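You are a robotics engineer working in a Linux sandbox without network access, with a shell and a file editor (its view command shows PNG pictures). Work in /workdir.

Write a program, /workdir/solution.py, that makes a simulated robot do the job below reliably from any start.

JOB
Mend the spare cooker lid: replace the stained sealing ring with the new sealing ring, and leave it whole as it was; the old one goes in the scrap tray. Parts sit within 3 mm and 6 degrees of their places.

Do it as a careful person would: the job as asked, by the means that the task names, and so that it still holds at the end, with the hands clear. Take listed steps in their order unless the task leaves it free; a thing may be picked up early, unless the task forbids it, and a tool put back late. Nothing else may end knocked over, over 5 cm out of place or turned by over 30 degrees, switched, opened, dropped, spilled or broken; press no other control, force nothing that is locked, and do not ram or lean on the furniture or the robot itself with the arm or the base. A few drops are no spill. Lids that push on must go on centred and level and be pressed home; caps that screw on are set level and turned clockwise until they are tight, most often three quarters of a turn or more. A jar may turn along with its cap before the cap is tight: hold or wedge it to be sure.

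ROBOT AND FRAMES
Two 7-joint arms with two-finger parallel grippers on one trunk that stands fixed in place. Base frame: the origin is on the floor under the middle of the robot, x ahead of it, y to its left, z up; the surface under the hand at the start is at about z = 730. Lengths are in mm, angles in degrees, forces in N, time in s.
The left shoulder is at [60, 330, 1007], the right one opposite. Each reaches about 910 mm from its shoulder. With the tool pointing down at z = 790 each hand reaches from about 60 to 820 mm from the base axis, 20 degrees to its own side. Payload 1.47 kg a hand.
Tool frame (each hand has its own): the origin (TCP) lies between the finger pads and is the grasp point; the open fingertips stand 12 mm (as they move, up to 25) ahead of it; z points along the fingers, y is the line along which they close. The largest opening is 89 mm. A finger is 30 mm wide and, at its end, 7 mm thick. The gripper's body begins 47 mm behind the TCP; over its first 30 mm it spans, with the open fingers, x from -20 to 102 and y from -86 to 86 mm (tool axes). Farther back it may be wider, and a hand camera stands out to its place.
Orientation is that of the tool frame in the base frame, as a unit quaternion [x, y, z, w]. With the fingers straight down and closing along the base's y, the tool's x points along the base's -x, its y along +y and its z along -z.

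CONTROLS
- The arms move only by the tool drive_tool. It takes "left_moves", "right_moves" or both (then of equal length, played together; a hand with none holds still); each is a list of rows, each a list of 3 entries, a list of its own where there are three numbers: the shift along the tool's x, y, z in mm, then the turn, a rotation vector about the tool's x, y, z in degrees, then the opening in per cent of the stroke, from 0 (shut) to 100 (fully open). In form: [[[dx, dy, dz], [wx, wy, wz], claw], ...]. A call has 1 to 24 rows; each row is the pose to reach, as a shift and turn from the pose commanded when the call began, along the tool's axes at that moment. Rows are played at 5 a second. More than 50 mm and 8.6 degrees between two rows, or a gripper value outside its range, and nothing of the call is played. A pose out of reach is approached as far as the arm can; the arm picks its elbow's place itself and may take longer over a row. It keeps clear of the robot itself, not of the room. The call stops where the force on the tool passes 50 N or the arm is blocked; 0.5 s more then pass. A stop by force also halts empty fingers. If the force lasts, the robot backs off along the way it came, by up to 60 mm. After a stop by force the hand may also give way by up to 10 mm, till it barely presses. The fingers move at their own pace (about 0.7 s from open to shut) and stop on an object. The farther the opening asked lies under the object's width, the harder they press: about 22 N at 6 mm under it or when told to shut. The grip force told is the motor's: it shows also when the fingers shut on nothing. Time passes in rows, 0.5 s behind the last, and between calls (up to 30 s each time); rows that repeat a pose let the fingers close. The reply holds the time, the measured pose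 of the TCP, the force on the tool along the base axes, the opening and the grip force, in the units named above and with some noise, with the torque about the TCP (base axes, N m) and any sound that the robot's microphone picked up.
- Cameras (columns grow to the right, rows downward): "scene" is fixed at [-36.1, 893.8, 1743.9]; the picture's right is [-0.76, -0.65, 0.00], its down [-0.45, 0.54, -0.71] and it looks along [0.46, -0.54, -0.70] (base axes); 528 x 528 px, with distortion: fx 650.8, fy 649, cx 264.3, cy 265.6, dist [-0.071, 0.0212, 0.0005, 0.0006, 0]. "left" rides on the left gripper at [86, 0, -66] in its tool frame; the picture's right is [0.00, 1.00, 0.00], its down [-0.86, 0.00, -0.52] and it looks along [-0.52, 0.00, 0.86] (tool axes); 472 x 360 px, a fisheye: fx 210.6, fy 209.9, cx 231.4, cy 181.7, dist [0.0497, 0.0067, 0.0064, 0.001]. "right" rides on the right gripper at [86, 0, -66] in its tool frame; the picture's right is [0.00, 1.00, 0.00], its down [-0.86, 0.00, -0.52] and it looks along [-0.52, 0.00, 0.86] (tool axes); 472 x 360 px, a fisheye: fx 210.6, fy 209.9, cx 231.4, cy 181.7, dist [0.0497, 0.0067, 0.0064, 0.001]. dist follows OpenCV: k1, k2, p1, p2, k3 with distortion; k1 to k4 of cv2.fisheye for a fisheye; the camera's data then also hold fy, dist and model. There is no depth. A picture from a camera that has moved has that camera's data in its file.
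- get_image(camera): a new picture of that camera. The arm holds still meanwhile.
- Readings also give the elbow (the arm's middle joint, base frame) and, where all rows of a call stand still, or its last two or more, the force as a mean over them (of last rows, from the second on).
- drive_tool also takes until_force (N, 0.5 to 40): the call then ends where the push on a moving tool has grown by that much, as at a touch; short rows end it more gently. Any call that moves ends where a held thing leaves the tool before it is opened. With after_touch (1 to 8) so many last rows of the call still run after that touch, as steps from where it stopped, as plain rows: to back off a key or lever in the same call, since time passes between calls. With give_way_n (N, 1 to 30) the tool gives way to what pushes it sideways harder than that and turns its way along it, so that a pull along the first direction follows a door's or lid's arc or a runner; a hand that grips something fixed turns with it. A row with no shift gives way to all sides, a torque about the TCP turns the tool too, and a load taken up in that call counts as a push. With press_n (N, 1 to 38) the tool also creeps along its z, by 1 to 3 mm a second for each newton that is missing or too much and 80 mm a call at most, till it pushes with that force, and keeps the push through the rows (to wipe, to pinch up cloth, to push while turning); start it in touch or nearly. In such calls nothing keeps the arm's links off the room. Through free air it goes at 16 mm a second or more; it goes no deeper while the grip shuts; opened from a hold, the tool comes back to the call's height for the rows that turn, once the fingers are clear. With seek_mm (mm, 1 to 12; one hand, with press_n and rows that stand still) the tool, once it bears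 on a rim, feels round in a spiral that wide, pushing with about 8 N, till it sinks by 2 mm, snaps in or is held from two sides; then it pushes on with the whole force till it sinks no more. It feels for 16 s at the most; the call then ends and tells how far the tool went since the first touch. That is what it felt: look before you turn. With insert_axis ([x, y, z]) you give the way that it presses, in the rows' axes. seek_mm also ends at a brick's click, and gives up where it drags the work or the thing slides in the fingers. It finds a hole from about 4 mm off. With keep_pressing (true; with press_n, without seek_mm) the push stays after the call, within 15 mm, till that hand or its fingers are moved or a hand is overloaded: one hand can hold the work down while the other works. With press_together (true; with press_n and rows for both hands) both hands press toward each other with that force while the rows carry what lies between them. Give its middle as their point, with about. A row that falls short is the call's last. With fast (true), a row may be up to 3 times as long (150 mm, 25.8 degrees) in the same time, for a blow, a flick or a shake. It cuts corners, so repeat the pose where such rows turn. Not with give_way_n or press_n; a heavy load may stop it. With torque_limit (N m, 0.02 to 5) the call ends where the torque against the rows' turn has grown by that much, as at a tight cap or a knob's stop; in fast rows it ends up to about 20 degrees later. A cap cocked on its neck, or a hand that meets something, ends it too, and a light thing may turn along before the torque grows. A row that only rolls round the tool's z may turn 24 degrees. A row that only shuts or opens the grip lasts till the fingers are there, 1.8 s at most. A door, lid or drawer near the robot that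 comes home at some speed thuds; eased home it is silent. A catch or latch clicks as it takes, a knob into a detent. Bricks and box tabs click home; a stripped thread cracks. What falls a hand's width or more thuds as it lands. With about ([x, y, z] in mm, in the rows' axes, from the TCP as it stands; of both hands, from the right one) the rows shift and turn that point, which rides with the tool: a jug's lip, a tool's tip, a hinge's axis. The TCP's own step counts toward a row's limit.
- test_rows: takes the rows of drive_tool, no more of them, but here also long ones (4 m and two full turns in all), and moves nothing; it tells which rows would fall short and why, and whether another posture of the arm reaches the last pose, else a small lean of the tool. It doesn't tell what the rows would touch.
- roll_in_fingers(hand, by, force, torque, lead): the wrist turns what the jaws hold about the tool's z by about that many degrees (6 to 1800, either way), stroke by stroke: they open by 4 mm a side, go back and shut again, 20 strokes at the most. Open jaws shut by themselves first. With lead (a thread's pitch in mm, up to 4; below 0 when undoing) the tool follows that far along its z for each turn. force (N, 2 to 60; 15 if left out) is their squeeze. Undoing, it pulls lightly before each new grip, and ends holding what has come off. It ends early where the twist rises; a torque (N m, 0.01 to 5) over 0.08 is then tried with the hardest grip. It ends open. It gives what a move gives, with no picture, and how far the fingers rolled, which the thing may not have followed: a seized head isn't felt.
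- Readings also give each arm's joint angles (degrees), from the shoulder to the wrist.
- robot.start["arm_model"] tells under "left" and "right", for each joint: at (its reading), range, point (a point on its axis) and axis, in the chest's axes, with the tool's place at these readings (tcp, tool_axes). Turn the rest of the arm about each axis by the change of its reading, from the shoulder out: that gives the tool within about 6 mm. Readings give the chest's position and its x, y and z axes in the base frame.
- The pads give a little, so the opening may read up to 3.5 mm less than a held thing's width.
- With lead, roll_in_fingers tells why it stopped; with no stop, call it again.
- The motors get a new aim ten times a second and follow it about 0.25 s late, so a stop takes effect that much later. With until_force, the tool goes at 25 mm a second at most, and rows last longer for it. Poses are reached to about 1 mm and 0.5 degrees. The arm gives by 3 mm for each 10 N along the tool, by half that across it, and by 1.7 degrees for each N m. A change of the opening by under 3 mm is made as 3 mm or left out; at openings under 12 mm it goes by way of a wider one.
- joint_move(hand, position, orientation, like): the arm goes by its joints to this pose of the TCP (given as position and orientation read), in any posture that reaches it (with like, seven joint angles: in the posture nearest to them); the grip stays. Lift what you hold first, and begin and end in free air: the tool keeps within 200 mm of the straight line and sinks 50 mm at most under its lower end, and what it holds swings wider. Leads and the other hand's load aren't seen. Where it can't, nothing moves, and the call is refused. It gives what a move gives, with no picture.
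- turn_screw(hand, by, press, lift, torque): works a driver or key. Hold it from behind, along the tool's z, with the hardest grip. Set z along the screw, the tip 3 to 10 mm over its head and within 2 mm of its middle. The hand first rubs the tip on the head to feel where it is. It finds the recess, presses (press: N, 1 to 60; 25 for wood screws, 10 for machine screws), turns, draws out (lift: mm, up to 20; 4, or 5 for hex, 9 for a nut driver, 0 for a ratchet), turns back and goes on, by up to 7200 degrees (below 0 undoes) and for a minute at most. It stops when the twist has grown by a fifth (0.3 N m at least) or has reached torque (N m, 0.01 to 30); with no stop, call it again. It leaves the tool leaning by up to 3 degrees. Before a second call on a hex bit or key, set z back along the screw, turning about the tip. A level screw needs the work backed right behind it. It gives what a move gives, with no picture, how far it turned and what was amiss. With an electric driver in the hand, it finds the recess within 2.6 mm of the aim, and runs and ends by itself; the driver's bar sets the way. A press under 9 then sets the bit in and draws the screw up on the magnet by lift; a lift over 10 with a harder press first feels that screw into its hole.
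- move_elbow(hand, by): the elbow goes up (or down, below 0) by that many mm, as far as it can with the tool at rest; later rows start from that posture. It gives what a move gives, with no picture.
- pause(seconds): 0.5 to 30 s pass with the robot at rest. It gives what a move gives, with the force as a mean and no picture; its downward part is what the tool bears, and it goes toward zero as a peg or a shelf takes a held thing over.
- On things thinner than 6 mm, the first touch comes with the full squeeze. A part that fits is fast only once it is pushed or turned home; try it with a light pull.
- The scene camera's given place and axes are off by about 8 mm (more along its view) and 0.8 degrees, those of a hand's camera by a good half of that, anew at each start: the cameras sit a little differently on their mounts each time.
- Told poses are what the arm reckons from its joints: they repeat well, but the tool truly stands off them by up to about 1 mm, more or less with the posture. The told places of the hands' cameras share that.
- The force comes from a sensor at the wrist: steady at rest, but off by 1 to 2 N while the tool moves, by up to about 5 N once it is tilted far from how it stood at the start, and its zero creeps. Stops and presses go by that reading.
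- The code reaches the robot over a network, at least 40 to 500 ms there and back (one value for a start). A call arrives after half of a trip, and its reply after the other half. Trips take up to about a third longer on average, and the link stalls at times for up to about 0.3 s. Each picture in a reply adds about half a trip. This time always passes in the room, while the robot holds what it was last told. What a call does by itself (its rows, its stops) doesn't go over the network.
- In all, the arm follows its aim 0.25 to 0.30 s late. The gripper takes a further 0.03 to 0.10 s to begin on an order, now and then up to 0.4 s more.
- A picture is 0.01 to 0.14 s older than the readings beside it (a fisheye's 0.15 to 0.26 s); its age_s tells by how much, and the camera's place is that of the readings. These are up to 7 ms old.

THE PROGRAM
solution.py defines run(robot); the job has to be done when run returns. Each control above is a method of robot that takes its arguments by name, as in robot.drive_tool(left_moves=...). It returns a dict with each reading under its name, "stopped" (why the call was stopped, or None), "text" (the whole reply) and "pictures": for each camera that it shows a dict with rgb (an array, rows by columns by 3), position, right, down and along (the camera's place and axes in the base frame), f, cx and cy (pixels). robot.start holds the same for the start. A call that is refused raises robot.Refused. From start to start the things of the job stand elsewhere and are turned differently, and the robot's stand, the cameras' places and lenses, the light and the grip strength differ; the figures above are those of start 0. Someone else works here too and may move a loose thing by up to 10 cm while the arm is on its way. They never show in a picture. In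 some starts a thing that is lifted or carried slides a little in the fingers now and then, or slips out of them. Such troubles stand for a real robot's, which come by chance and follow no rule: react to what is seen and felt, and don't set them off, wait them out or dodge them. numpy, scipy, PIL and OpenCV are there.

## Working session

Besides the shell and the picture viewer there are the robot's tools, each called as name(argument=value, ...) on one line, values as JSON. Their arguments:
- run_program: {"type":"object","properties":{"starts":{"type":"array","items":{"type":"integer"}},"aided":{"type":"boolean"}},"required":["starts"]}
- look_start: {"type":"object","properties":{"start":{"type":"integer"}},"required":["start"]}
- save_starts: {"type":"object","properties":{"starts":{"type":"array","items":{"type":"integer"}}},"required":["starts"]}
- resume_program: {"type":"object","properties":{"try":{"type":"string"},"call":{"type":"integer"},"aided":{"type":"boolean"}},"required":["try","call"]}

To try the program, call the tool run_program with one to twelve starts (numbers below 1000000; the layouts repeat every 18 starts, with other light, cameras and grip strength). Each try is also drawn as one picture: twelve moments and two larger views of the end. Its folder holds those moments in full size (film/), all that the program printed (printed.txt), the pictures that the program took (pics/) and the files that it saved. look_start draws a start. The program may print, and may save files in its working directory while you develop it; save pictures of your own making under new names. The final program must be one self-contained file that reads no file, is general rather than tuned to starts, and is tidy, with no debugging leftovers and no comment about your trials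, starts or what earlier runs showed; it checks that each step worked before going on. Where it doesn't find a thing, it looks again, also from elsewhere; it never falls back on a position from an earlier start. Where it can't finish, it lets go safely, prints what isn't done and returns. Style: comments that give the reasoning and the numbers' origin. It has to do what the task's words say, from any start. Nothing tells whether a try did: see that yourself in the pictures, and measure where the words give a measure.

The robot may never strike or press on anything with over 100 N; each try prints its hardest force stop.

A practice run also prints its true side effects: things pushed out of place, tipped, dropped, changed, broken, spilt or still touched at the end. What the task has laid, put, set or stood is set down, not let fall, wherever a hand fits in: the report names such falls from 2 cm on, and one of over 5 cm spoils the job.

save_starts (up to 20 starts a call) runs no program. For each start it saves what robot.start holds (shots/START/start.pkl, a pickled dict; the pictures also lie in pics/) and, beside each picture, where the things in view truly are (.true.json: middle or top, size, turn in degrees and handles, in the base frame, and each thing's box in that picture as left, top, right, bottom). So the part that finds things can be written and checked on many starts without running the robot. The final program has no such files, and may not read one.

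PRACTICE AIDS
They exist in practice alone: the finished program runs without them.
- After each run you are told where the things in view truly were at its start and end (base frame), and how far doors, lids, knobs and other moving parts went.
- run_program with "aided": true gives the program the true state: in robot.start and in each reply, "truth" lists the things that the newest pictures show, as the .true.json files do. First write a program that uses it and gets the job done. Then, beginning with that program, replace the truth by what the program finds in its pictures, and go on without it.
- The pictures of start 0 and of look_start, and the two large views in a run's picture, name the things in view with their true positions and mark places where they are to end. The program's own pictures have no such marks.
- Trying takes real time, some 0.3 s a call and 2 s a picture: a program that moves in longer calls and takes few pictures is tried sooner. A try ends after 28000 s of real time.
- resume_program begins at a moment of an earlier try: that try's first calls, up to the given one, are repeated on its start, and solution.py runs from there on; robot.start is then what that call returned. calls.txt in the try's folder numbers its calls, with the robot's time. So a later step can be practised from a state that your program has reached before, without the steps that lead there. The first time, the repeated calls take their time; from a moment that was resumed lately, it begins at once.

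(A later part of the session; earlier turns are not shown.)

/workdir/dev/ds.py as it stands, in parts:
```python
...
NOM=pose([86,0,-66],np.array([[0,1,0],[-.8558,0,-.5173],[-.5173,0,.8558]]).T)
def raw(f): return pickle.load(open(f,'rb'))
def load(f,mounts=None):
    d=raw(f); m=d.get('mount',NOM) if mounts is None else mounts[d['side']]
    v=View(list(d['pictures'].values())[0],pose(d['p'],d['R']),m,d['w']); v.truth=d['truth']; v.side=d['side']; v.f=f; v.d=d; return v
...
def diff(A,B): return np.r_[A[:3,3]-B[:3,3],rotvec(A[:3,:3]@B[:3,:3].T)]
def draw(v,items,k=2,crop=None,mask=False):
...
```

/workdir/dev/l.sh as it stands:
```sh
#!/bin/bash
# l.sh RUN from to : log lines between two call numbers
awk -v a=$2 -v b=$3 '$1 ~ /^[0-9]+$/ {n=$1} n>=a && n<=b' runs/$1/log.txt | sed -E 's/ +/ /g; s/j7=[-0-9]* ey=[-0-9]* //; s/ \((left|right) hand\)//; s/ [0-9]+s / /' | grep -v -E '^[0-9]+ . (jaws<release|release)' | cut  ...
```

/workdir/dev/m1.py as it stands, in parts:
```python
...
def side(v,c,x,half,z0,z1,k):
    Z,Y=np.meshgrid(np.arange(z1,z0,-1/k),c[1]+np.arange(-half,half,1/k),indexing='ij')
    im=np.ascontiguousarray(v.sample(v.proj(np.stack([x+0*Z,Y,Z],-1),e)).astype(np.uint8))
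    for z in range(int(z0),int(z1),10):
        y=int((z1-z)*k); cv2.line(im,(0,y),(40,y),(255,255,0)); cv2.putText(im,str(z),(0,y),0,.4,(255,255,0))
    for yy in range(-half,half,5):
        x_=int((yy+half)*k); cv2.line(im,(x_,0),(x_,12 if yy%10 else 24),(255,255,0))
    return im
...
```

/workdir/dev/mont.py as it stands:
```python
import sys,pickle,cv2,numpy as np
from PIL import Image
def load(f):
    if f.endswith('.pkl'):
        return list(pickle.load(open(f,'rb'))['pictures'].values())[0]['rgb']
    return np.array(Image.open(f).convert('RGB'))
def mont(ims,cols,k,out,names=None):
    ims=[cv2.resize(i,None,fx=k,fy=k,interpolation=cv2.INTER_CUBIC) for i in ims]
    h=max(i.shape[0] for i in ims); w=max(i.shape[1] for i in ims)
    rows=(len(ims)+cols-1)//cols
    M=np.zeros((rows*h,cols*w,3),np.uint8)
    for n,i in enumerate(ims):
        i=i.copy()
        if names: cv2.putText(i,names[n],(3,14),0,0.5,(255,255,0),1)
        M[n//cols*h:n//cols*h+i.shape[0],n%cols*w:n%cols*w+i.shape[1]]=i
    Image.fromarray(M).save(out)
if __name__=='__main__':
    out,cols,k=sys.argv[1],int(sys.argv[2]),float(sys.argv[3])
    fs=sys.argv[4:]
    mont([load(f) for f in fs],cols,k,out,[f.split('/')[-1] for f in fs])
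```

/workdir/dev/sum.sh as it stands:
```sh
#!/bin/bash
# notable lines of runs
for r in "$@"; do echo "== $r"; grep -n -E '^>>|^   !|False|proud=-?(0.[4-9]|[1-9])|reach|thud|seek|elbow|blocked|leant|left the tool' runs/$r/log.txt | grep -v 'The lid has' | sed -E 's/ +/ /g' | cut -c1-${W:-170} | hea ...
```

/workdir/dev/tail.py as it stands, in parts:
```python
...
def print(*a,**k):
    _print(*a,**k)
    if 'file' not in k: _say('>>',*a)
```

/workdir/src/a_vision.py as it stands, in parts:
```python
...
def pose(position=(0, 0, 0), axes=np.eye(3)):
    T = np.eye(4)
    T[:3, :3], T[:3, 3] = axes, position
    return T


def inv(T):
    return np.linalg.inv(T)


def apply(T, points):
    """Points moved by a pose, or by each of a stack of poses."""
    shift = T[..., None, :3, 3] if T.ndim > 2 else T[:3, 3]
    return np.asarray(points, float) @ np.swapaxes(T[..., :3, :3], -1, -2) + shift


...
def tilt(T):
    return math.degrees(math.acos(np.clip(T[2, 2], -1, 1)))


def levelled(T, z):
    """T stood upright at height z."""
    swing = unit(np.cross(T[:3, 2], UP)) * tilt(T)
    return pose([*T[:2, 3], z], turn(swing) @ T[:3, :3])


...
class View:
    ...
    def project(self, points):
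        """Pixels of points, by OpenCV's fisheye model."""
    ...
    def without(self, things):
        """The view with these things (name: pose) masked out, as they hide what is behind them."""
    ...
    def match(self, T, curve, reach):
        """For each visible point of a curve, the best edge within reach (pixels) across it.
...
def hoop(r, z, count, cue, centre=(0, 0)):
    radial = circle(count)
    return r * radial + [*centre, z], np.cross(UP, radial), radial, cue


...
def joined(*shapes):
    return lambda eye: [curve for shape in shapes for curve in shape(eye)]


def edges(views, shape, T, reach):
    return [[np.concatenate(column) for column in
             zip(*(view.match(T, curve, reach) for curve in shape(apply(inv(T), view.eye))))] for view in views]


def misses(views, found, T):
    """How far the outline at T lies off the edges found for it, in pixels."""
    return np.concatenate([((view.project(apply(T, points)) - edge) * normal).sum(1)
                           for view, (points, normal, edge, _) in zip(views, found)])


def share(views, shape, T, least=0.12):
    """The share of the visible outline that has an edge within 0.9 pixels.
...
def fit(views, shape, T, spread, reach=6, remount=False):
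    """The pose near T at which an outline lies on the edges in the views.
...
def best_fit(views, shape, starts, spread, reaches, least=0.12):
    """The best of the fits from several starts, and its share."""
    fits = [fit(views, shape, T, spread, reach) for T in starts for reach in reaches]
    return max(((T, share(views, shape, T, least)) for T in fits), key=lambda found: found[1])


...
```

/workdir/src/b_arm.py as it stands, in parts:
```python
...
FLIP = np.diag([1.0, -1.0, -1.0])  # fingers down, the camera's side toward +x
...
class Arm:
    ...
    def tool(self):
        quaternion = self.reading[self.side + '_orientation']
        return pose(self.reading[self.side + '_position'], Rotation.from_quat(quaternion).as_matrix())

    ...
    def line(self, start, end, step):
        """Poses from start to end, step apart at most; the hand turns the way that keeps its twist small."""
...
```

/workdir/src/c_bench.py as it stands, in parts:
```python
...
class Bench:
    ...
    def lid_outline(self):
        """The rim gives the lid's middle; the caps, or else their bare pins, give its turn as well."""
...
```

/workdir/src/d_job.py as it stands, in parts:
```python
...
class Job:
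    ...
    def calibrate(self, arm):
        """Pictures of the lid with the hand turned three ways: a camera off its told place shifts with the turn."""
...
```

```bash
cd /workdir; N=30 dev/sum.sh 019_start15; ls runs/019_start15 | head -100 | tr '\n' ' '; tail -5 runs/019_start15/printed.txt; cat dev/ds.py dev/t11.py dev/t12.py
```

```text
== 019_start15
140: ! confirm ('old',) the lid is not where it was q=0.57
141:>> stained ring: the lid is not where it was; trying again
155: ! confirm ('old',) the lid is not where it was q=0.59
156:>> stained ring: the lid is not where it was; trying again
170: ! confirm ('old',) the lid is not where it was q=0.53
171:>> stained ring: the lid is not where it was; trying again
185: ! confirm ('old',) the lid is not where it was q=0.59
186:>> stained ring: the lid is not where it was; trying again
200: ! confirm ('old',) the lid is not where it was q=0.54
201:>> stained ring: the lid is not where it was; trying again
215: ! confirm ('old',) the lid is not where it was q=0.57
216:>> stained ring: the lid is not where it was; trying again
238: hold old False q=0.41 0.0,-93.6,35.5 err=0.6,0.5,7.0 dyaw=1.9 tilt=0.1/4
343: ! confirm ('lid',) the lid is not where it was q=0.59
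344:>> vent shield: the lid is not where it was; trying again
004_peek_search.pkl 006_peek_examine.pkl 010_peek_calibrate.pkl 012_peek_calibrate.pkl 014_peek_calibrate.pkl 016_peek_calibrate.pkl 020_peek_calibrate.pkl 022_peek_calibrate.pkl 024_peek_calibrate.pkl 026_peek_calibrate.pkl 035_take_take_off.pkl 047_set_down_take_off.pkl 053_take_take_off.pkl 064_set_down_take_off.pkl 070_take_take_off.pkl 081_set_down_take_off.pkl 084_take_take_off.pkl 090_set_down_take_off.pkl 096_set_down_take_off.pkl 101_take_scrap.pkl 105_peek_search.pkl 107_peek_examine.pkl 111_take_scrap.pkl 115_peek_search.pkl 117_peek_examine.pkl 121_take_scrap.pkl 125_peek_search.pkl 127_peek_examine.pkl 131_take_scrap.pkl 135_peek_search.pkl 137_peek_examine.pkl 141_take_scrap.pkl 145_peek_search.pkl 147_peek_examine.pkl 151_take_scrap.pkl 155_peek_search.pkl 157_peek_examine.pkl 161_take_scrap.pkl 168_set_down_scrap.pkl 174_set_down_scrap.pkl 178_peek_inspect_lid.pkl 180_take_fit_on.pkl 185_take_fit_on.pkl 188_fit_on_put_on.pkl 196_peek_inspect_lid.pkl 198_peek_inspect_lid.pkl 200_take_fit_on.pkl 205_take_fit_on.pkl 207_fit_on_put_on.pkl 215_peek_inspect_lid.pkl 217_take_fit_on.pkl 222_take_fit_on.pkl 224_fit_on_put_on.pkl 236_take_fit_on.pkl 241_take_fit_on.pkl 243_fit_on_put_on.pkl calls.txt chart.bin film film.png log.txt pics printed.txt solution.py            ~~~~~~~~~~~~~~~~~~^^^^^^^^^^^^^
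  File "solution.py", line 730, in parking_costs
    way = np.linalg.norm(GROUND[..., :2] - self.loose['lid'][:2, 3], axis=-1)
                                           ~~~~~~~~~~^^^^^^^
KeyError: 'lid'
import sys,glob,pickle,os,time; sys.path[:0]=['src','dev']
import numpy as np, cv2
from mont import mont
np.set_printoptions(precision=2,suppress=True,linewidth=200)
for _f in sorted(glob.glob('src/*.py')): exec(compile(open(_f).read(),_f,'exec'))
RUNS=sorted(glob.glob('runs/010_*'))
NOM=pose([86,0,-66],np.array([[0,1,0],[-.8558,0,-.5173],[-.5173,0,.8558]]).T)
def raw(f): return pickle.load(open(f,'rb'))
def load(f,mounts=None):
    d=raw(f); m=d.get('mount',NOM) if mounts is None else mounts[d['side']]
    v=View(list(d['pictures'].values())[0],pose(d['p'],d['R']),m,d['w']); v.truth=d['truth']; v.side=d['side']; v.f=f; v.d=d; return v
BOT={'lid':57,'orange':8,'vent':9.7,'black':10,'plate':10,'new':8,'old':8,'tray':4}
def true(v,k):
    c,y,t=v.truth[k]; return pose(np.array(c)-[0,0,BOT[k]],turn([0,0,y+90]))
def diff(A,B): return np.r_[A[:3,3]-B[:3,3],rotvec(A[:3,:3]@B[:3,:3].T)]
def draw(v,items,k=2,crop=None,mask=False):
    im=cv2.resize(v.lens['rgb'],None,fx=k,fy=k,interpolation=cv2.INTER_CUBIC)
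    if mask:
        cs,_=cv2.findContours(cv2.resize(v.clear,None,fx=k,fy=k,interpolation=cv2.INTER_NEAREST).astype(np.uint8),cv2.RETR_LIST,cv2.CHAIN_APPROX_NONE); cv2.drawContours(im,cs,-1,(255,0,255),1)
    for shape,T in items:
        for o in shape(apply(inv(T),v.eye)):
            for u in v.project(apply(T,o[0])): 
                if np.abs(u).max()<1000: cv2.circle(im,tuple(int(x) for x in ((u+.5)*k-.5)*16),12,(0,255,0),-1,cv2.LINE_AA,4)
    if crop is not None:
        u=(v.project(np.array(crop[0],float))*k).astype(int); h=int(crop[1]*k); im=cv2.copyMakeBorder(im,h,h,h,h,0); u=np.clip(u,0,[int(472*k-1),int(360*k-1)]); im=im[u[1]:u[1]+2*h,u[0]:u[0]+2*h]
    return im
exec(open('dev/ds.py').read())
ims=[]
for f in sys.argv[2:]:
    v=load(f); k=sys.argv[1]; T=v.d['things'].get(k)
    if T is None: T=true(v,k)
    sh=outline(k); F=fit([v],sh,T,FLAT,4); print(f,share([v],sh,T),share([v],sh,F),(F[:3,3]-true(v,k)[:3,3]))
    c=(apply(T,[0,0,10]),50)
    ims.append(np.hstack([draw(v,[],4,c),draw(v,[(sh,F)],4,c)]))
    v.lens=dict(v.lens,rgb=(np.dstack([v.like(COLOUR[k])]*3)*255).astype(np.uint8)); ims[-1]=np.hstack([ims[-1],draw(v,[],4,c,mask=True)])
cv2.imwrite('v/a.png',np.vstack(ims)[...,::-1])
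exec(open('dev/ds.py').read())
ims=[]
for f in sys.argv[1:]:
    v=load(f); d=v.d; b=Bench(); b.loose={'lid':d['things']['lid']}; b.seated=d['seated']; k=d['held']
    sh=b.lid_outline(); vv=v.without({k:v.tool@d['hold']}); F,q=best_fit([vv],sh,[b.loose['lid']],[5,5,0,0,0,3],(4,12))
    c=(apply(F,SEATS[k])+[0,0,20],55)
    ims.append(np.vstack([draw(v,[],4,c),draw(vv,[(sh,F),(outline(k),v.tool@d['hold'])],4,c,True)]))
cv2.imwrite('v/a.png',np.hstack(ims)[...,::-1])
```

```bash
cd /workdir; N=12 dev/sum.sh 019_start7 019_start2 019_start3 019_start4 019_start5 019_start6 019_start8
```

```text
== 019_start7
67:>> float valve cap: it is not in the hand; trying again
174: ! confirm ('new',) the new ring is not where it was q=0.14
175:>> new ring: the new ring is not where it was; trying again
258:182 375s l seek<fit_on p=647.6,-11.2,853.9 f=1.2,0.3,-0.6 w=25.6 t=5 j7=16 ey=225 row 2 (left hand): it sank and bears again, or is held from two sides the left tool 
285:202 414s l seek<fit_on p=649.7,43.5,837.5 f=-1.1,0.6,2.2 w=29.2 t=0 j7=-8 ey=247 row 2 (left hand): it sank and bears again, or is held from two sides the left tool w
== 019_start2
== 019_start3
274:198 381s l seek<fit_on p=638.5,0.5,836.1 f=-0.4,0.3,0.1 w=15.7 t=0 j7=-4 ey=228 row 2 (left hand): it sank and bears again, or is held from two sides the left tool we
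== 019_start4
== 019_start5
277:199 416s r seek<fit_on p=586.4,-51.3,837.8 f=0.9,-0.3,0.8 w=15.6 t=1 j7=22 ey=-254 row 2 (right hand): it sank and bears again, or is held from two sides the right to
== 019_start6
275:199 374s r seek<fit_on p=639.1,-100.3,836.1 f=2.2,0.2,-1.5 w=15.7 t=1 j7=-2 ey=-270 row 2 (right hand): it sank and bears again, or is held from two sides the right t
== 019_start8
138: hold old False q=0.31 -0.6,-94.0,34.8 err=4.1,0.6,14.9 dyaw=-1.9 tilt=0.1/12
143:>> stained ring: it did not come to stand on the level; trying again
147: hold old False q=0.33 -0.6,-94.0,34.8 err=1.8,1.3,3.1 dyaw=-1.4 tilt=0.4/7
151:>> stained ring: it did not come to stand on the level; trying again
161: ! confirm ('old',) the stained ring is not where it was q=0.41
162:>> stained ring: the stained ring is not where it was; trying again
255:182 359s l seek<fit_on p=604.0,-59.0,833.7 f=0.7,2.7,6.8 w=33.7 t=0 j7=-8 ey=210 the left tool went since the first touch: [2.8, 1.4, -1.6] new:601,-59,796/-2/0 plate
279:199 392s l seek<fit_on p=598.8,-59.0,854.5 f=2.6,0.3,0.6 w=25.6 t=1 j7=5 ey=212 row 2 (left hand): it sank and bears again, or is held from two sides the left tool we
335:241 482s r seek<fit_on p=641.4,-101.1,836.5 f=0.3,-0.2,0.5 w=15.7 t=0 j7=-6 ey=-271 row 2 (right hand): it sank and bears again, or is held from two sides the right t
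```

```bash
cd /workdir; cat > dev/t13.py <<'E'
exec(open('dev/ds.py').read())
ims=[]
for f in sys.argv[1:]:
    v=load(f); d=v.d; b=Bench(); b.loose={'lid':d['things']['lid']}; b.seated=d['seated']; k=d['held']
    sh=b.lid_outline(); vv=v.without({k:v.tool@d['hold']} if k else {}); F,q=best_fit([vv],sh,[b.loose['lid']],[5,5,0,0,0,3],(4,12))
    print(f,q,diff(F,b.loose['lid']))
    for c in sh(apply(inv(F),v.eye)):
        fo=vv.match(F,c,1.5); m=misses([vv],[fo],F); print('  ',c[3],len(c[0]),len(m),np.round(np.sum(fo[3]*(abs(m)<.9)),1), np.sum(abs(m)<.9), np.sum(fo[3]>0))
    ims.append(np.hstack([draw(v,[],2),draw(vv,[(sh,F)],2,None,True)]))
cv2.imwrite('v/a.png',np.vstack(ims)[...,::-1])
E
python3 dev/t13.py runs/019_start15/101_take_scrap.pkl runs/019_start15/243*.pkl; dev/l.sh 019_start8 112 135 200
```

```text
runs/019_start15/101_take_scrap.pkl 0.5742326674297336 [ 0.22  0.6   0.    0.    0.   -1.76]
   metal 160 132 79.1 96 122
   red 12 12 5.1 6 9
   any 14 14 6.5 7 11
runs/019_start15/243_fit_on_put_on.pkl 0.5856711181386083 [ 1.16  0.84  0.    0.    0.   -0.33]
   metal 160 106 54.0 54 75
   red 12 12 12.0 12 12
   black 50 50 31.6 37 47
   any 14 14 9.0 9 14
112 r feel<set_down p=378.4,99.1,768.4 f=0.2,-0.5,-0.2 w=12.4 t=7 row 11: TOUCH old:347,186,739/-28/0
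113 r jaws<withdraw p=378.4,99.1,768.4 f=0.3,-0.2,0.0 w=20.9 t=7 old:347,186,738/-28/0
114 r withdraw<release p=376.5,99.1,782.1 f=-0.1,-0.1,-0.1 w=20.9 t=7 
115 r withdraw<release p=373.9,98.6,802.3 f=0.0,0.0,0.0 w=20.9 t=7 
116 pic set_down<put_aside 
 ! confirm ('old',) the stained ring is not where it was q=0.41
>> stained ring: the stained ring is not where it was; trying again
117 r travel<retire p=348.8,-328.0,1218.8 f=-0.1,0.2,0.0 w=88.7 t=0 
118 r unwind<retire p=350.1,-329.8,1216.8 f=-0.1,-0.1,-0.1 w=88.7 t=0 J=[0.5, -28.0, -0.3, 101.1, -0.1, 106.9, -14.7]
119 l travel<peek p=348.9,183.2,964.6 f=0.5,0.1,0.2 w=88.7 t=0 
120 pic peek<search 
 recognise old 1 q=0.59 err=0.6,-0.4,0.1 dyaw=-62.0 tilt=0.0/0
 recognise old 1 q=0.51 err=206.1,108.2,-14.1 dyaw=-61.3 tilt=5.0/0
 recognise old 1 q=0.51 err=206.0,106.1,-8.9 dyaw=-62.0 tilt=3.4/0
121 l travel<peek p=349.8,196.0,922.8 f=0.0,0.2,0.1 w=88.7 t=0 
122 pic peek<examine<search 
123 l travel<peek p=338.1,190.6,922.5 f=0.9,0.2,0.2 w=88.7 t=0 
124 pic peek<examine<search 
125 l travel<peek p=340.9,177.5,922.1 f=0.4,-0.2,-0.3 w=88.7 t=0 
126 pic peek<examine<search 
 recognise old 3 q=0.57 err=0.3,0.7,0.1 dyaw=-62.0 tilt=0.0/0
 plan old right twist=-29>65 lean=0 open=26 to=578,-372,734
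127 l travel<retire p=349.4,329.6,1216.8 f=0.4,0.3,0.5 w=88.7 t=0 
128 l unwind<retire p=350.3,329.9,1216.6 f=0.5,-0.1,0.7 w=88.7 t=0 J=[0.7, -28.0, -0.4, 101.2, -0.2, 106.8, -14.8]
129 r travel<take p=286.9,257.5,808.7 f=0.2,0.3,-0.1 w=26.5 t=0 
130 pic take<scrap 
 confirm old moved=0.8 q=0.50 err=1.1,0.6,0.1 dyaw=-62.0 tilt=0.0/0
131 r take<scrap p=288.0,257.9,786.5 f=-0.1,0.2,0.0 w=26.5 t=0 
132 r feel<take p=287.7,258.3,764.5 f=0.1,0.0,-0.1 w=26.5 t=0 
133 r jaws<take p=287.9,258.3,764.6 f=0.4,0.3,0.2 w=12.1 t=0 old:348,187,738/-27/0
134 r take<scrap p=288.3,257.6,776.6 f=0.0,-0.1,-1.1 w=12.1 t=0 old:349,187,750/-27/0
135 pic take<scrap 
 hold old True q=0.57 1.3,94.0,34.8 err=1.0,-0.2,-0.3 dyaw=-62.9 tilt=0.9/0
```

View /workdir/v/a.png

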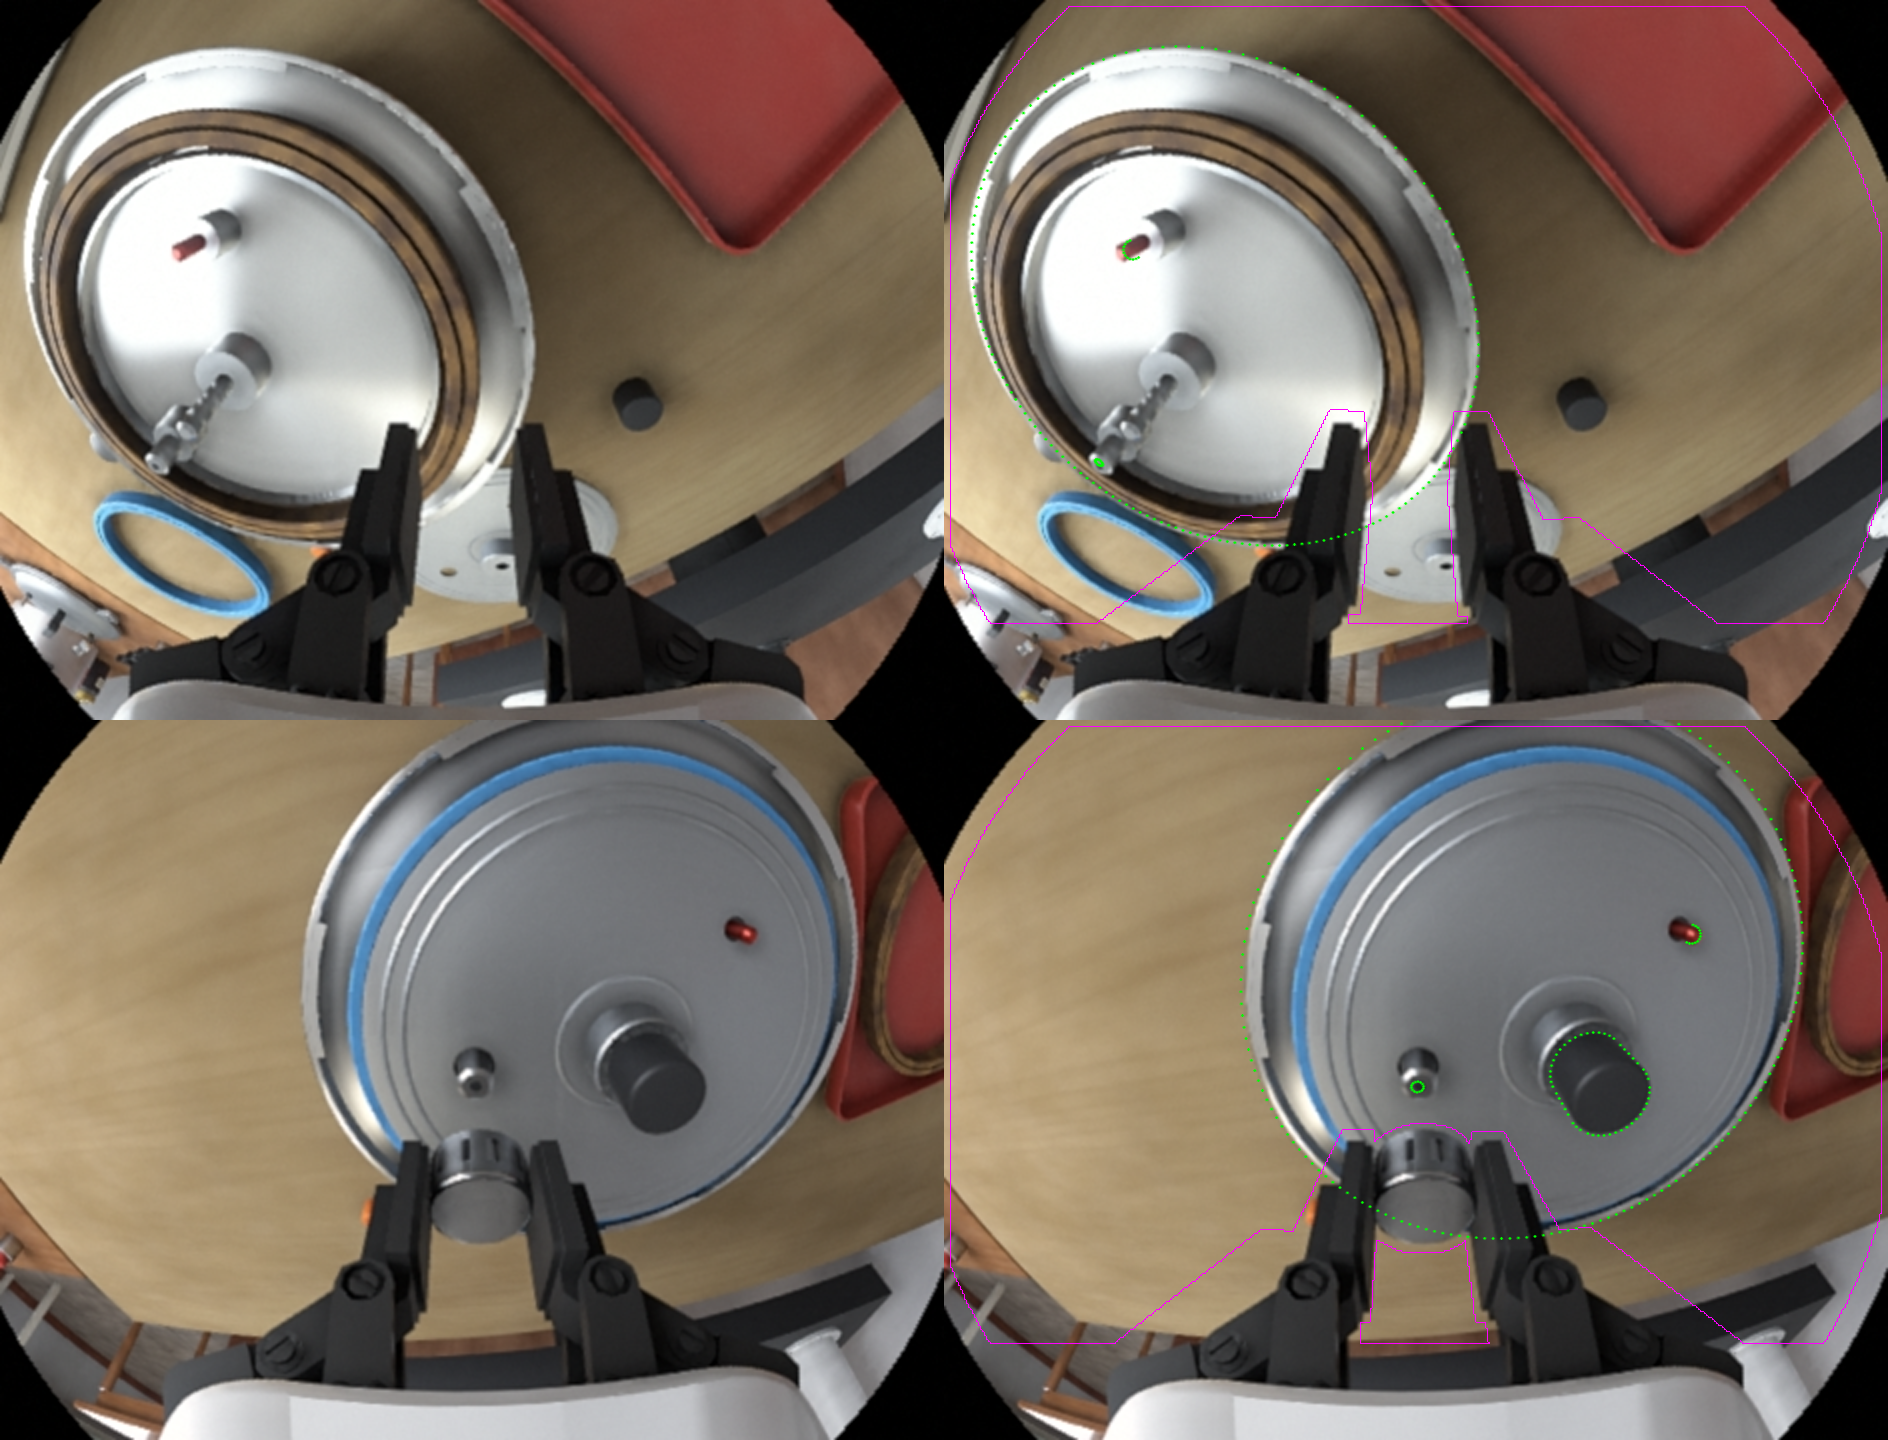

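```bash
cd /workdir; dev/l.sh 019_start15 1 36 170 | grep -v travel; for r in runs/019_*; do echo $r; grep -E 'mount' $r/log.txt | tail -2; grep -E 'confirm lid' $r/log.txt | sed -E 's/.*q=([0-9.]+).*/\1/' | tr '\n' ' '; echo; done
```

```text
1 l unwind<survey p=349.9,330.0,1217.0 f=0.0,0.0,-0.2 w=89.0 t=0 J=[0.4, -28.1, -0.3, 101.3, -0.1, 106.7, -15.2]
2 r unwind<survey p=349.8,-330.4,1216.8 f=0.0,0.1,0.0 w=89.0 t=0 J=[-0.5, -28.3, 0.3, 101.4, 0.0, 106.6, -15.2]
4 pic peek<search<survey 
 recognise lid 1 q=0.90 err=-3.9,-3.4,0.0 dyaw=-0.1 tilt=0.0/0
6 pic peek<examine<search 
 recognise lid 1 q=0.91 err=-3.4,-2.9,0.0 dyaw=-0.1 tilt=0.0/0
8 l unwind<retire p=350.2,329.8,1216.9 f=-0.1,0.1,0.1 w=89.0 t=0 J=[0.1, -27.8, 0.0, 101.0, -0.1, 107.1, -14.7]
10 pic peek<calibrate<survey 
 mount q=0.97 83.3,-1.0,-60.4 err=-1.1,-1.6,0.0 dyaw=0.8 tilt=0.0/0
12 pic peek<calibrate<survey 
 mount q=0.93 83.0,-0.1,-61.5 err=0.8,-0.7,0.0 dyaw=0.6 tilt=0.0/0
14 pic peek<calibrate<survey 
 mount q=0.90 84.4,0.5,-61.5 err=0.2,-0.3,0.0 dyaw=0.6 tilt=0.0/0
16 pic peek<calibrate<survey 
 mount q=0.87 84.2,0.2,-61.7 err=0.2,-0.2,0.0 dyaw=0.4 tilt=0.0/0
18 r unwind<retire p=350.0,-330.2,1217.0 f=0.0,0.0,0.3 w=89.0 t=0 J=[0.4, -28.0, -0.4, 101.1, 0.0, 106.9, -15.0]
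20 pic peek<calibrate<survey 
 mount q=0.90 86.7,-0.4,-66.3 err=-1.7,-4.5,0.0 dyaw=-0.1 tilt=0.0/0
22 pic peek<calibrate<survey 
 mount q=0.91 87.1,-4.1,-67.1 err=0.6,-1.2,0.0 dyaw=0.2 tilt=0.0/0
24 pic peek<calibrate<survey 
 mount q=0.86 88.5,-5.5,-67.0 err=-0.0,-0.6,0.0 dyaw=0.6 tilt=0.0/0
26 pic peek<calibrate<survey 
 mount q=0.79 88.0,-6.0,-67.4 err=0.0,-0.2,0.0 dyaw=0.8 tilt=0.0/0
28 l feel_top<survey p=710.4,85.7,873.9 f=-0.2,0.0,0.0 w=0.0 t=4 
29 l feel<feel_top p=710.4,85.5,869.2 f=-0.2,0.3,0.6 w=0.0 t=4 row 8: TOUCH 
 top black 843.57 
 mount q=0.87 84.1,0.2,-62.3 err=0.1,-0.3,0.6 dyaw=0.4 tilt=0.0/0
 mount q=0.79 88.0,-6.1,-67.9 err=0.0,-0.2,0.6 dyaw=1.0 tilt=0.0/0
31 l feel_top<take_off p=745.5,48.7,857.3 f=-0.1,0.4,0.1 w=0.0 t=16 
32 l feel<feel_top p=745.9,48.4,851.4 f=0.0,0.3,0.5 w=0.0 t=16 row 9: TOUCH 
 top orange 823.96 
 plan orange left twist=3>-8 lean=16 open=30 to=555,235,731
35 pic take<take_off 
 confirm lid moved=2.0 q=0.87 err=-1.3,-1.7,0.6 dyaw=1.5 tilt=0.0/0
36 l take<take_off p=728.7,53.9,861.8 f=-0.4,0.2,-0.2 w=30.1 t=16 
runs/019_start15
   mount q=0.87 84.1,0.2,-62.3 err=0.1,-0.3,0.6 dyaw=0.4 tilt=0.0/0
   mount q=0.79 88.0,-6.1,-67.9 err=0.0,-0.2,0.6 dyaw=1.0 tilt=0.0/0
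0.87 0.90 0.90 0.90 0.64 0.86 0.73 0.85 0.85 0.88 0.91 
runs/019_start2
   mount q=0.90 84.5,5.6,-60.7 err=-0.3,-0.9,-0.1 dyaw=1.2 tilt=0.0/0
   mount q=0.92 82.0,-0.9,-64.8 err=0.4,-0.1,-0.1 dyaw=0.6 tilt=0.0/0
0.98 0.88 0.90 0.91 0.80 0.90 0.89 0.85 0.91 0.92 0.91 0.92 0.97 0.94 
runs/019_start3
   mount q=0.88 83.6,-3.1,-68.4 err=-0.6,0.4,-0.1 dyaw=0.9 tilt=0.0/0
   mount q=0.92 83.5,2.6,-61.0 err=-0.1,0.3,-0.1 dyaw=1.4 tilt=0.0/0
0.96 0.85 0.87 0.94 0.73 0.88 0.88 0.87 0.88 0.95 0.89 0.86 0.92 0.92 
runs/019_start4
   mount q=0.92 80.9,2.3,-57.8 err=-1.0,1.0,-0.1 dyaw=0.2 tilt=0.0/0
   mount q=0.91 83.4,0.2,-61.3 err=0.0,0.1,-0.1 dyaw=0.9 tilt=0.0/0
0.89 0.84 0.89 0.91 0.89 0.94 0.83 0.91 0.93 0.94 0.91 0.90 0.85 0.91 
runs/019_start5
   mount q=0.92 85.6,-3.2,-61.4 err=0.2,0.3,-0.6 dyaw=0.7 tilt=0.0/0
   mount q=0.92 87.4,-6.0,-71.4 err=-1.1,0.3,-0.6 dyaw=1.2 tilt=0.0/0
0.99 0.88 0.91 0.92 0.91 0.90 0.77 0.89 0.83 0.90 0.88 0.91 0.96 0.93 
runs/019_start6
   mount q=0.95 89.0,-1.1,-67.1 err=0.6,-0.2,0.0 dyaw=0.2 tilt=0.0/0
   mount q=0.92 95.7,1.3,-66.4 err=-0.1,0.1,0.0 dyaw=-0.6 tilt=0.0/0
0.95 0.91 0.90 0.95 0.84 0.91 0.78 0.93 0.92 0.93 0.95 0.89 0.96 0.95 
runs/019_start7
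   mount q=0.90 87.2,4.9,-71.7 err=-0.4,-0.2,0.3 dyaw=0.5 tilt=0.0/0
   mount q=0.88 94.2,-4.3,-71.4 err=0.3,0.2,0.3 dyaw=0.8 tilt=0.0/0
0.88 0.89 0.90 0.87 0.70 0.91 0.92 0.83 0.88 0.88 0.91 0.93 0.88 0.94 0.92 
runs/019_start8
   mount q=0.92 86.1,-2.5,-56.6 err=0.9,0.6,0.1 dyaw=2.1 tilt=0.0/0
   mount q=0.89 84.8,-3.4,-69.9 err=-0.3,0.4,0.1 dyaw=1.0 tilt=0.0/0
0.91 0.85 0.81 0.92 0.83 0.90 0.62 0.82 0.85 0.84 0.73 0.88 0.75 0.90 
```

```bash
cd /workdir; dev/l.sh 019_start8 94 111 200
```

```text
94 r feel<take p=538.8,-133.3,822.6 f=0.0,-0.2,-0.3 w=26.5 t=0 
95 r jaws<take p=538.7,-133.4,822.5 f=0.0,-0.4,0.0 w=12.8 t=0 old:598,-61,796/-89/0
96 r take<scrap p=539.0,-133.1,836.2 f=1.5,0.2,-1.6 w=12.8 t=0 old:598,-61,804/-90/4 lid:599,-61,787/-90/0
97 r travel<set_down p=553.9,-466.3,840.5 f=-0.3,-0.1,-1.1 w=13.1 t=0 old:576,-378,796/-65/14
98 r travel<set_down p=554.3,-466.7,803.1 f=0.1,0.0,-0.6 w=12.8 t=0 old:577,-377,762/-65/12
99 pic set_down<scrap 
 hold old False q=0.31 -0.6,-94.0,34.8 err=4.1,0.6,14.9 dyaw=-1.9 tilt=0.1/12
 confirm tray moved=5.7 q=0.63 err=-4.0,-1.3,0.1 dyaw=1.5 tilt=0.0/0
100 r set_down<scrap p=553.6,-463.0,793.0 f=0.1,-0.8,1.0 w=12.8 t=0 old:576,-373,758/-65/9
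101 r feel<set_down p=553.0,-463.0,786.4 f=-0.2,-0.6,-1.0 w=12.4 t=0 row 7: TOUCH old:575,-372,756/-65/8
102 r set_down<scrap p=553.6,-462.9,806.3 f=0.3,0.0,-1.0 w=12.4 t=0 old:576,-372,776/-65/8
>> stained ring: it did not come to stand on the level; trying again
103 r travel<set_down p=430.4,-71.2,859.2 f=-0.1,-0.1,-1.0 w=12.4 t=0 old:411,20,829/-39/8
104 r travel<set_down p=377.4,96.2,780.2 f=0.0,-0.1,-0.2 w=12.4 t=1 old:342,183,751/-28/7
105 pic set_down<put_aside 
 hold old False q=0.33 -0.6,-94.0,34.8 err=1.8,1.3,3.1 dyaw=-1.4 tilt=0.4/7
106 r set_down<put_aside p=378.3,97.0,778.3 f=-0.7,-1.4,2.4 w=12.4 t=1 old:343,184,750/-28/7
107 r feel<set_down p=378.1,96.5,776.1 f=-0.1,-0.1,-0.4 w=12.4 t=0 row 4: TOUCH old:343,184,751/-29/7
108 r set_down<put_aside p=378.2,97.0,797.0 f=0.1,-0.4,-0.8 w=12.4 t=0 old:343,184,772/-29/7
>> stained ring: it did not come to stand on the level; trying again
109 r travel<set_down p=378.6,96.9,780.6 f=-0.3,0.1,-0.8 w=12.4 t=0 old:343,184,755/-29/7
110 pic set_down<put_aside 
 hold old True q=0.56 -5.1,-93.9,34.2 err=-1.2,-0.9,-0.5 dyaw=-0.2 tilt=7.2/7
111 r set_down<put_aside p=377.8,99.1,780.6 f=-0.2,-0.2,-0.7 w=12.4 t=7 old:346,186,751/-28/1
```

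```bash
cd /workdir; for r in runs/019_*; do echo $r; grep -B9 -E 'seek<' $r/log.txt | grep -E 'hold|confirm|pin|seek<|feel<' | sed -E 's/ +/ /g; s/row 2.*since the first touch//; s/j7=[-0-9]* ey=[-0-9]* //' | cut -c1-150; done
```

```text
runs/019_start15
runs/019_start2
runs/019_start3
 hold orange True q=0.57 -0.6,0.0,29.2 err=-0.6,0.5,-1.0 dyaw=3.3 tilt=0.0/0
 hold orange True q=0.61 -1.0,0.0,29.2 err=-0.6,1.1,-1.0 dyaw=3.3 tilt=0.0/0
 confirm lid moved=2.5 q=0.92 err=-1.7,-1.0,-0.1 dyaw=1.9 tilt=0.0/0
 pin q=0.90 0.1,-0.3,0.0
197 365s l feel<fit_on p=638.7,-1.6,843.9 f=-0.2,0.4,0.1 w=16.0 t=1 row 8 (left hand): TOUCH orange:639,-2,823/-92/0
198 381s l seek<fit_on p=638.5,0.5,836.1 f=-0.4,0.3,0.1 w=15.7 t=0 : [-0.5, 2.0, -1.2] heard: snap new:598,39,796/48/0 plate:600,41,814/-90/0 black:59
runs/019_start4
runs/019_start5
 hold orange True q=0.89 -0.1,0.0,30.1 err=-1.2,0.1,-0.5 dyaw=1.0 tilt=0.0/0
 hold orange True q=0.65 -0.4,0.0,30.1 err=-1.6,0.1,-1.6 dyaw=1.0 tilt=0.0/0
 confirm lid moved=1.8 q=0.96 err=-2.0,-0.7,-0.6 dyaw=1.1 tilt=0.0/0
 pin q=0.93 0.0,-0.1,0.0
198 407s r feel<fit_on p=590.3,-49.8,844.4 f=-0.6,-0.6,0.3 w=15.6 t=0 row 8 (right hand): TOUCH orange:591,-50,823/-90/0
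199 416s r seek<fit_on p=586.4,-51.3,837.8 f=0.9,-0.3,0.8 w=15.6 t=1 : [-3.7, -1.7, 0.2] new:550,-12,796/20/0 plate:550,-11,814/-90/0 black:549,-11,83
runs/019_start6
 hold orange True q=1.00 -1.2,-0.0,29.5 err=-0.3,-0.6,-1.1 dyaw=-0.8 tilt=0.1/0
 hold orange True q=0.65 -1.5,-0.1,29.5 err=-1.0,-0.9,-0.9 dyaw=-0.8 tilt=0.3/0
 confirm lid moved=1.4 q=0.96 err=-0.5,0.5,0.0 dyaw=-0.7 tilt=0.0/0
 pin q=1.00 0.0,-0.1,0.0
198 365s r feel<fit_on p=638.7,-98.7,843.4 f=0.5,-0.1,-0.2 w=15.7 t=0 row 7 (right hand): TOUCH orange:638,-99,823/-90/0
199 374s r seek<fit_on p=639.1,-100.3,836.1 f=2.2,0.2,-1.5 w=15.7 t=1 : [-0.4, -2.0, -1.1] heard: snap new:598,-61,796/-52/0 plate:599,-60,814/-90/0 b
runs/019_start7
 hold black True q=1.00 -1.1,0.0,30.3 err=-0.6,-0.2,0.9 dyaw=-0.3 tilt=0.0/0
 hold black True q=0.96 -1.2,0.0,30.3 err=0.0,-0.6,-0.0 dyaw=-0.3 tilt=0.0/0
 confirm lid moved=0.2 q=0.93 err=-0.8,-0.1,0.3 dyaw=0.6 tilt=0.0/0
181 366s l feel<fit_on p=649.3,-10.0,863.2 f=0.3,-0.1,0.2 w=25.6 t=4 row 8 (left hand): TOUCH black:650,-10,843/-89/0
182 375s l seek<fit_on p=647.6,-11.2,853.9 f=1.2,0.3,-0.6 w=25.6 t=5 : [-1.2, -1.0, -1.2] heard: snap new:649,-11,796/-80/0 plate:650,-12,814/-89/0 bl
 hold vent True q=0.87 -1.1,0.1,28.7 err=-0.8,-0.3,0.0 dyaw=-0.1 tilt=0.0/1
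 hold vent True q=0.90 -1.2,0.1,28.7 err=-0.7,-0.3,0.3 dyaw=7.4 tilt=0.0/0
 confirm lid moved=2.0 q=0.88 err=0.0,-1.2,0.3 dyaw=-0.3 tilt=0.0/0
 pin q=1.00 -0.1,0.1,0.0
201 411s l feel<fit_on p=650.0,43.3,846.5 f=-0.2,0.0,0.8 w=29.2 t=0 row 8 (left hand): TOUCH vent:649,44,827/-97/0
202 414s l seek<fit_on p=649.7,43.5,837.5 f=-1.1,0.6,2.2 w=29.2 t=0 : [-0.3, 0.3, -8.6] plate:650,-11,814/-89/0 vent:649,45,819/-98/3
runs/019_start8
 hold plate True q=0.98 -0.5,1.3,31.5 err=0.0,-0.7,0.3 dyaw=2.1 tilt=0.2/0
 hold plate True q=0.89 -0.5,1.3,31.5 err=0.2,-0.7,0.3 dyaw=2.3 tilt=0.2/0
181 339s l feel<fit_on p=601.1,-60.1,866.3 f=0.7,0.0,-1.2 w=34.0 t=0 row 7 (left hand): TOUCH plate:600,-60,844/-90/0
182 359s l seek<fit_on p=604.0,-59.0,833.7 f=0.7,2.7,6.8 w=33.7 t=0 the left tool went since the first touch: [2.8, 1.4, -1.6] new:601,-59,796/-2/0 pl
 hold black True q=0.65 0.4,0.0,29.5 err=1.7,-1.1,-0.0 dyaw=1.0 tilt=0.0/0
 hold black True q=0.58 0.1,0.1,29.5 err=1.6,-0.1,-0.5 dyaw=1.4 tilt=0.1/0
 confirm lid moved=1.6 q=0.73 err=-0.8,-0.7,0.1 dyaw=2.2 tilt=0.0/0
198 384s l feel<fit_on p=601.6,-59.5,863.6 f=0.8,0.9,0.6 w=25.6 t=0 row 7 (left hand): TOUCH black:600,-60,844/-89/0
199 392s l seek<fit_on p=598.8,-59.0,854.5 f=2.6,0.3,0.6 w=25.6 t=1 : [-3.3, 0.8, 0.3] new:598,-59,796/-2/0 plate:600,-59,814/-90/0 black:598,-59,835/
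 hold orange True q=0.80 -0.9,0.0,29.7 err=-0.7,0.5,-1.1 dyaw=1.2 tilt=0.0/0
 hold orange True q=0.50 -1.6,0.0,29.7 err=-1.0,0.3,-0.9 dyaw=0.8 tilt=0.0/0
 confirm lid moved=2.0 q=0.75 err=-2.0,-1.0,0.1 dyaw=1.9 tilt=0.0/0
 pin q=1.00 0.2,-0.0,0.0
240 471s r feel<fit_on p=639.5,-98.4,844.6 f=0.1,-0.1,0.1 w=15.7 t=0 row 8 (right hand): TOUCH orange:639,-99,823/-89/0
241 482s r seek<fit_on p=641.4,-101.1,836.5 f=0.3,-0.2,0.5 w=15.7 t=0 : [1.8, -2.6, -1.0] heard: snap new:601,-61,796/-2/0 plate:602,-60,814/-90/0 bla
```

```bash
cd /workdir; cat > dev/t14.py <<'E'
exec(open('dev/ds.py').read())
# calibration residuals with and without free lens figures
for run in sorted(glob.glob(sys.argv[1])):
  fs=sorted(glob.glob(run+'/*calibrate.pkl'))[:8]; last=raw(sorted(glob.glob(run+'/*take_take_off.pkl'))[0])
  for half in (fs[:4],fs[4:]):
    vs=[load(f) for f in half]; b=Bench(); lid=vs[-1].d['things']['lid']; lid=levelled(lid,last['table']); m=vs[-1].d['mount']
    sh=joined(b.lid_outline(), lambda eye: [hoop(94.2, 77, 120, 'metal')])
    out=[]
    for k in (0.99,0.995,1,1.005,1.01):
        for v in vs:
            v.lens0=getattr(v,'lens0',v.lens); v.lens=dict(v.lens0,f=v.lens0['f']*k,fy=v.lens0['fy']*k); v.camera=v.tool@m
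        T=fit(vs,sh,lid,[8,8,0,0,0,4],6,remount=True); T=fit(vs,sh,T,[8,8,0,0,0,4],3,remount=True)
        fo=edges(vs,sh,T,1.5); mi=misses(vs,fo,T); tr=np.concatenate([f[3] for f in fo])>.5
        out.append(f"{share(vs,sh,T):.2f}/{np.sqrt(np.mean(mi[tr]**2)):.2f}/{(inv(vs[0].tool)@vs[0].camera)[2,3]:.1f}")
        if k==1: per=[round(share([v],sh,T),2) for v in vs]
    print(run[5:],vs[0].side[0],*out,per,[round(tilt(v.tool@pose(axes=FLIP))) for v in vs])
E
python3 dev/t14.py 'runs/019_*'
```

```text
019_start15 r 0.81/0.60/-60.7 0.85/0.55/-61.5 0.87/0.50/-62.3 0.91/0.46/-63.1 0.92/0.44/-63.9 [0.75, 0.93, 0.94, 0.87] [14, 16, 10, 16]
019_start15 l 0.78/0.61/-66.4 0.78/0.62/-67.2 0.79/0.58/-67.9 0.82/0.54/-68.7 0.85/0.52/-69.5 [0.53, 0.91, 0.89, 0.83] [4, 4, 0, 4]
019_start2 l 0.89/0.45/-58.9 0.90/0.42/-59.8 0.91/0.40/-60.7 0.90/0.41/-61.6 0.90/0.42/-62.5 [0.94, 0.9, 0.91, 0.87] [6, 8, 0, 8]
019_start2 r 0.91/0.41/-62.9 0.92/0.38/-63.8 0.92/0.38/-64.8 0.92/0.37/-65.7 0.91/0.38/-66.6 [0.93, 0.93, 0.92, 0.89] [0, 0, 0, 0]
019_start3 r 0.85/0.49/-66.6 0.87/0.45/-67.5 0.88/0.42/-68.4 0.88/0.41/-69.3 0.88/0.41/-70.2 [0.85, 0.9, 0.89, 0.88] [0, 0, 1, 0]
019_start3 l 0.92/0.39/-59.2 0.93/0.38/-60.1 0.93/0.38/-61.0 0.92/0.39/-61.9 0.92/0.42/-62.8 [0.94, 0.9, 0.93, 0.94] [0, 0, 0, 0]
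019_start4 l 0.93/0.39/-56.0 0.93/0.39/-56.9 0.92/0.40/-57.8 0.91/0.42/-58.7 0.91/0.45/-59.6 [0.93, 0.94, 0.9, 0.91] [0, 0, 0, 0]
019_start4 r 0.90/0.43/-59.5 0.90/0.41/-60.4 0.91/0.40/-61.3 0.91/0.41/-62.2 0.90/0.43/-63.1 [0.91, 0.95, 0.9, 0.87] [0, 0, 0, 0]
019_start5 l 0.91/0.45/-59.7 0.91/0.42/-60.5 0.91/0.41/-61.4 0.91/0.41/-62.3 0.91/0.42/-63.2 [0.94, 0.89, 0.92, 0.91] [0, 0, 0, 0]
019_start5 r 0.92/0.35/-69.6 0.92/0.35/-70.5 0.92/0.36/-71.4 0.92/0.38/-72.4 0.91/0.41/-73.3 [0.9, 0.95, 0.92, 0.92] [0, 0, 0, 0]
019_start6 l 0.94/0.41/-65.4 0.95/0.39/-66.2 0.95/0.37/-67.1 0.95/0.37/-68.0 0.95/0.38/-68.9 [0.96, 0.93, 0.95, 0.97] [0, 0, 0, 0]
019_start6 r 0.92/0.44/-64.5 0.92/0.42/-65.4 0.92/0.41/-66.4 0.92/0.41/-67.3 0.92/0.42/-68.2 [0.92, 0.93, 0.94, 0.9] [0, 0, 0, 0]
019_start7 l 0.90/0.39/-69.9 0.90/0.38/-70.8 0.90/0.38/-71.7 0.90/0.39/-72.7 0.90/0.41/-73.6 [0.91, 0.93, 0.88, 0.88] [2, 2, 0, 2]
019_start7 r 0.88/0.45/-69.6 0.88/0.43/-70.5 0.88/0.42/-71.4 0.89/0.41/-72.3 0.88/0.42/-73.3 [0.9, 0.88, 0.89, 0.85] [2, 0, 0, 2]
019_start8 l 0.92/0.40/-54.9 0.92/0.40/-55.8 0.92/0.40/-56.6 0.91/0.42/-57.5 0.90/0.45/-58.4 [0.92, 0.91, 0.91, 0.94] [0, 0, 0, 0]
019_start8 r 0.87/0.46/-68.1 0.88/0.43/-69.0 0.89/0.42/-69.9 0.89/0.41/-70.8 0.89/0.42/-71.8 [0.88, 0.92, 0.9, 0.87] [0, 0, 0, 0]
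```

```bash
cd /workdir; cat > dev/t15.py <<'E'
exec(open('dev/ds.py').read())
run=sys.argv[1]
fs=sorted(glob.glob(run+'/*calibrate.pkl'))[:8]; last=raw(sorted(glob.glob(run+'/*take_take_off.pkl'))[0]); rows=[]
for half in (fs[:4],fs[4:]):
    vs=[load(f) for f in half]; b=Bench(); lid=vs[-1].d['things']['lid']; lid=levelled(lid,last['table']); m=vs[-1].d['mount']
    sh=joined(b.lid_outline(), lambda eye: [hoop(94.2, 77, 120, 'metal')])
    for v in vs: v.camera=v.tool@m
    T=fit(vs,sh,lid,[8,8,0,0,0,4],6,remount=True); ims=[]
    print(diff(inv(vs[0].tool)@vs[0].camera,NOM))
    for v in vs:
        print(v.tool[:3,3], v.lens['age_s'] if 'age_s' in v.lens else '', diff(fit([v],sh,T,[5,5,5,0,0,3],4),T), diff(fit([v],sh,T,[5,5,5,3,3,3],4),T))
        im=v.lens['rgb'].copy()
        (p,n,e,t),=edges([v],sh,T,3); u=v.project(apply(T,p))
        for a,b_,w in zip(u,e,t):
            if w>.3: cv2.line(im,tuple(int(x) for x in a),tuple(int(x) for x in a+(b_-a)*12),(0,255,0) if True else 0,1)
        ims.append(im)
    rows.append(np.hstack(ims))
cv2.imwrite('v/a.png',np.vstack(rows)[...,::-1])
E
python3 dev/t15.py runs/019_start15
```

```text
[-1.88  0.16  3.74  0.41  0.22 -0.01]
[649.3  56.8 961.5] 0.254 [0.69 0.04 1.41 0.   0.   0.04] [ 0.76  0.25  1.44  0.47 -0.22  0.55]
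[695.8  43.  901.1] 0.239 [ 0.03 -0.02 -0.17  0.    0.    0.01] [ 0.14 -0.03 -0.25  0.04 -0.17  0.13]
[654.3  59.6 882.5] 0.248 [-0.22 -0.05  0.04  0.    0.    0.24] [-0.31 -0.1   0.04 -0.1   0.15  0.08]
[657.4 105.8 901.9] 0.261 [-0.03 -0.   -0.19  0.    0.   -0.29] [-0.05  0.23 -0.24  0.29 -0.05 -0.01]
[ 2.03 -5.94 -1.93 -0.28  0.19 -0.79]
[674.6  98.3 971.9] 0.215 [ 1.34 -0.53  1.04  0.    0.   -0.18] [ 1.38 -0.54  1.06 -0.01 -0.05 -0.14]
[677.9  54.5 905.7] 0.209 [-0.24  0.06  0.13  0.    0.    0.2 ] [-0.19 -0.03  0.11 -0.09 -0.08  0.22]
[662.5 103.4 891.1] 0.193 [-0.04 -0.14  0.04  0.    0.    0.1 ] [-0.14 -0.11  0.03 -0.    0.13 -0.01]
[706.2 126.4 905.7] 0.19 [ 0.11  0.41 -0.18  0.    0.   -0.44] [ 0.13  0.68 -0.23  0.34 -0.06 -0.15]
```

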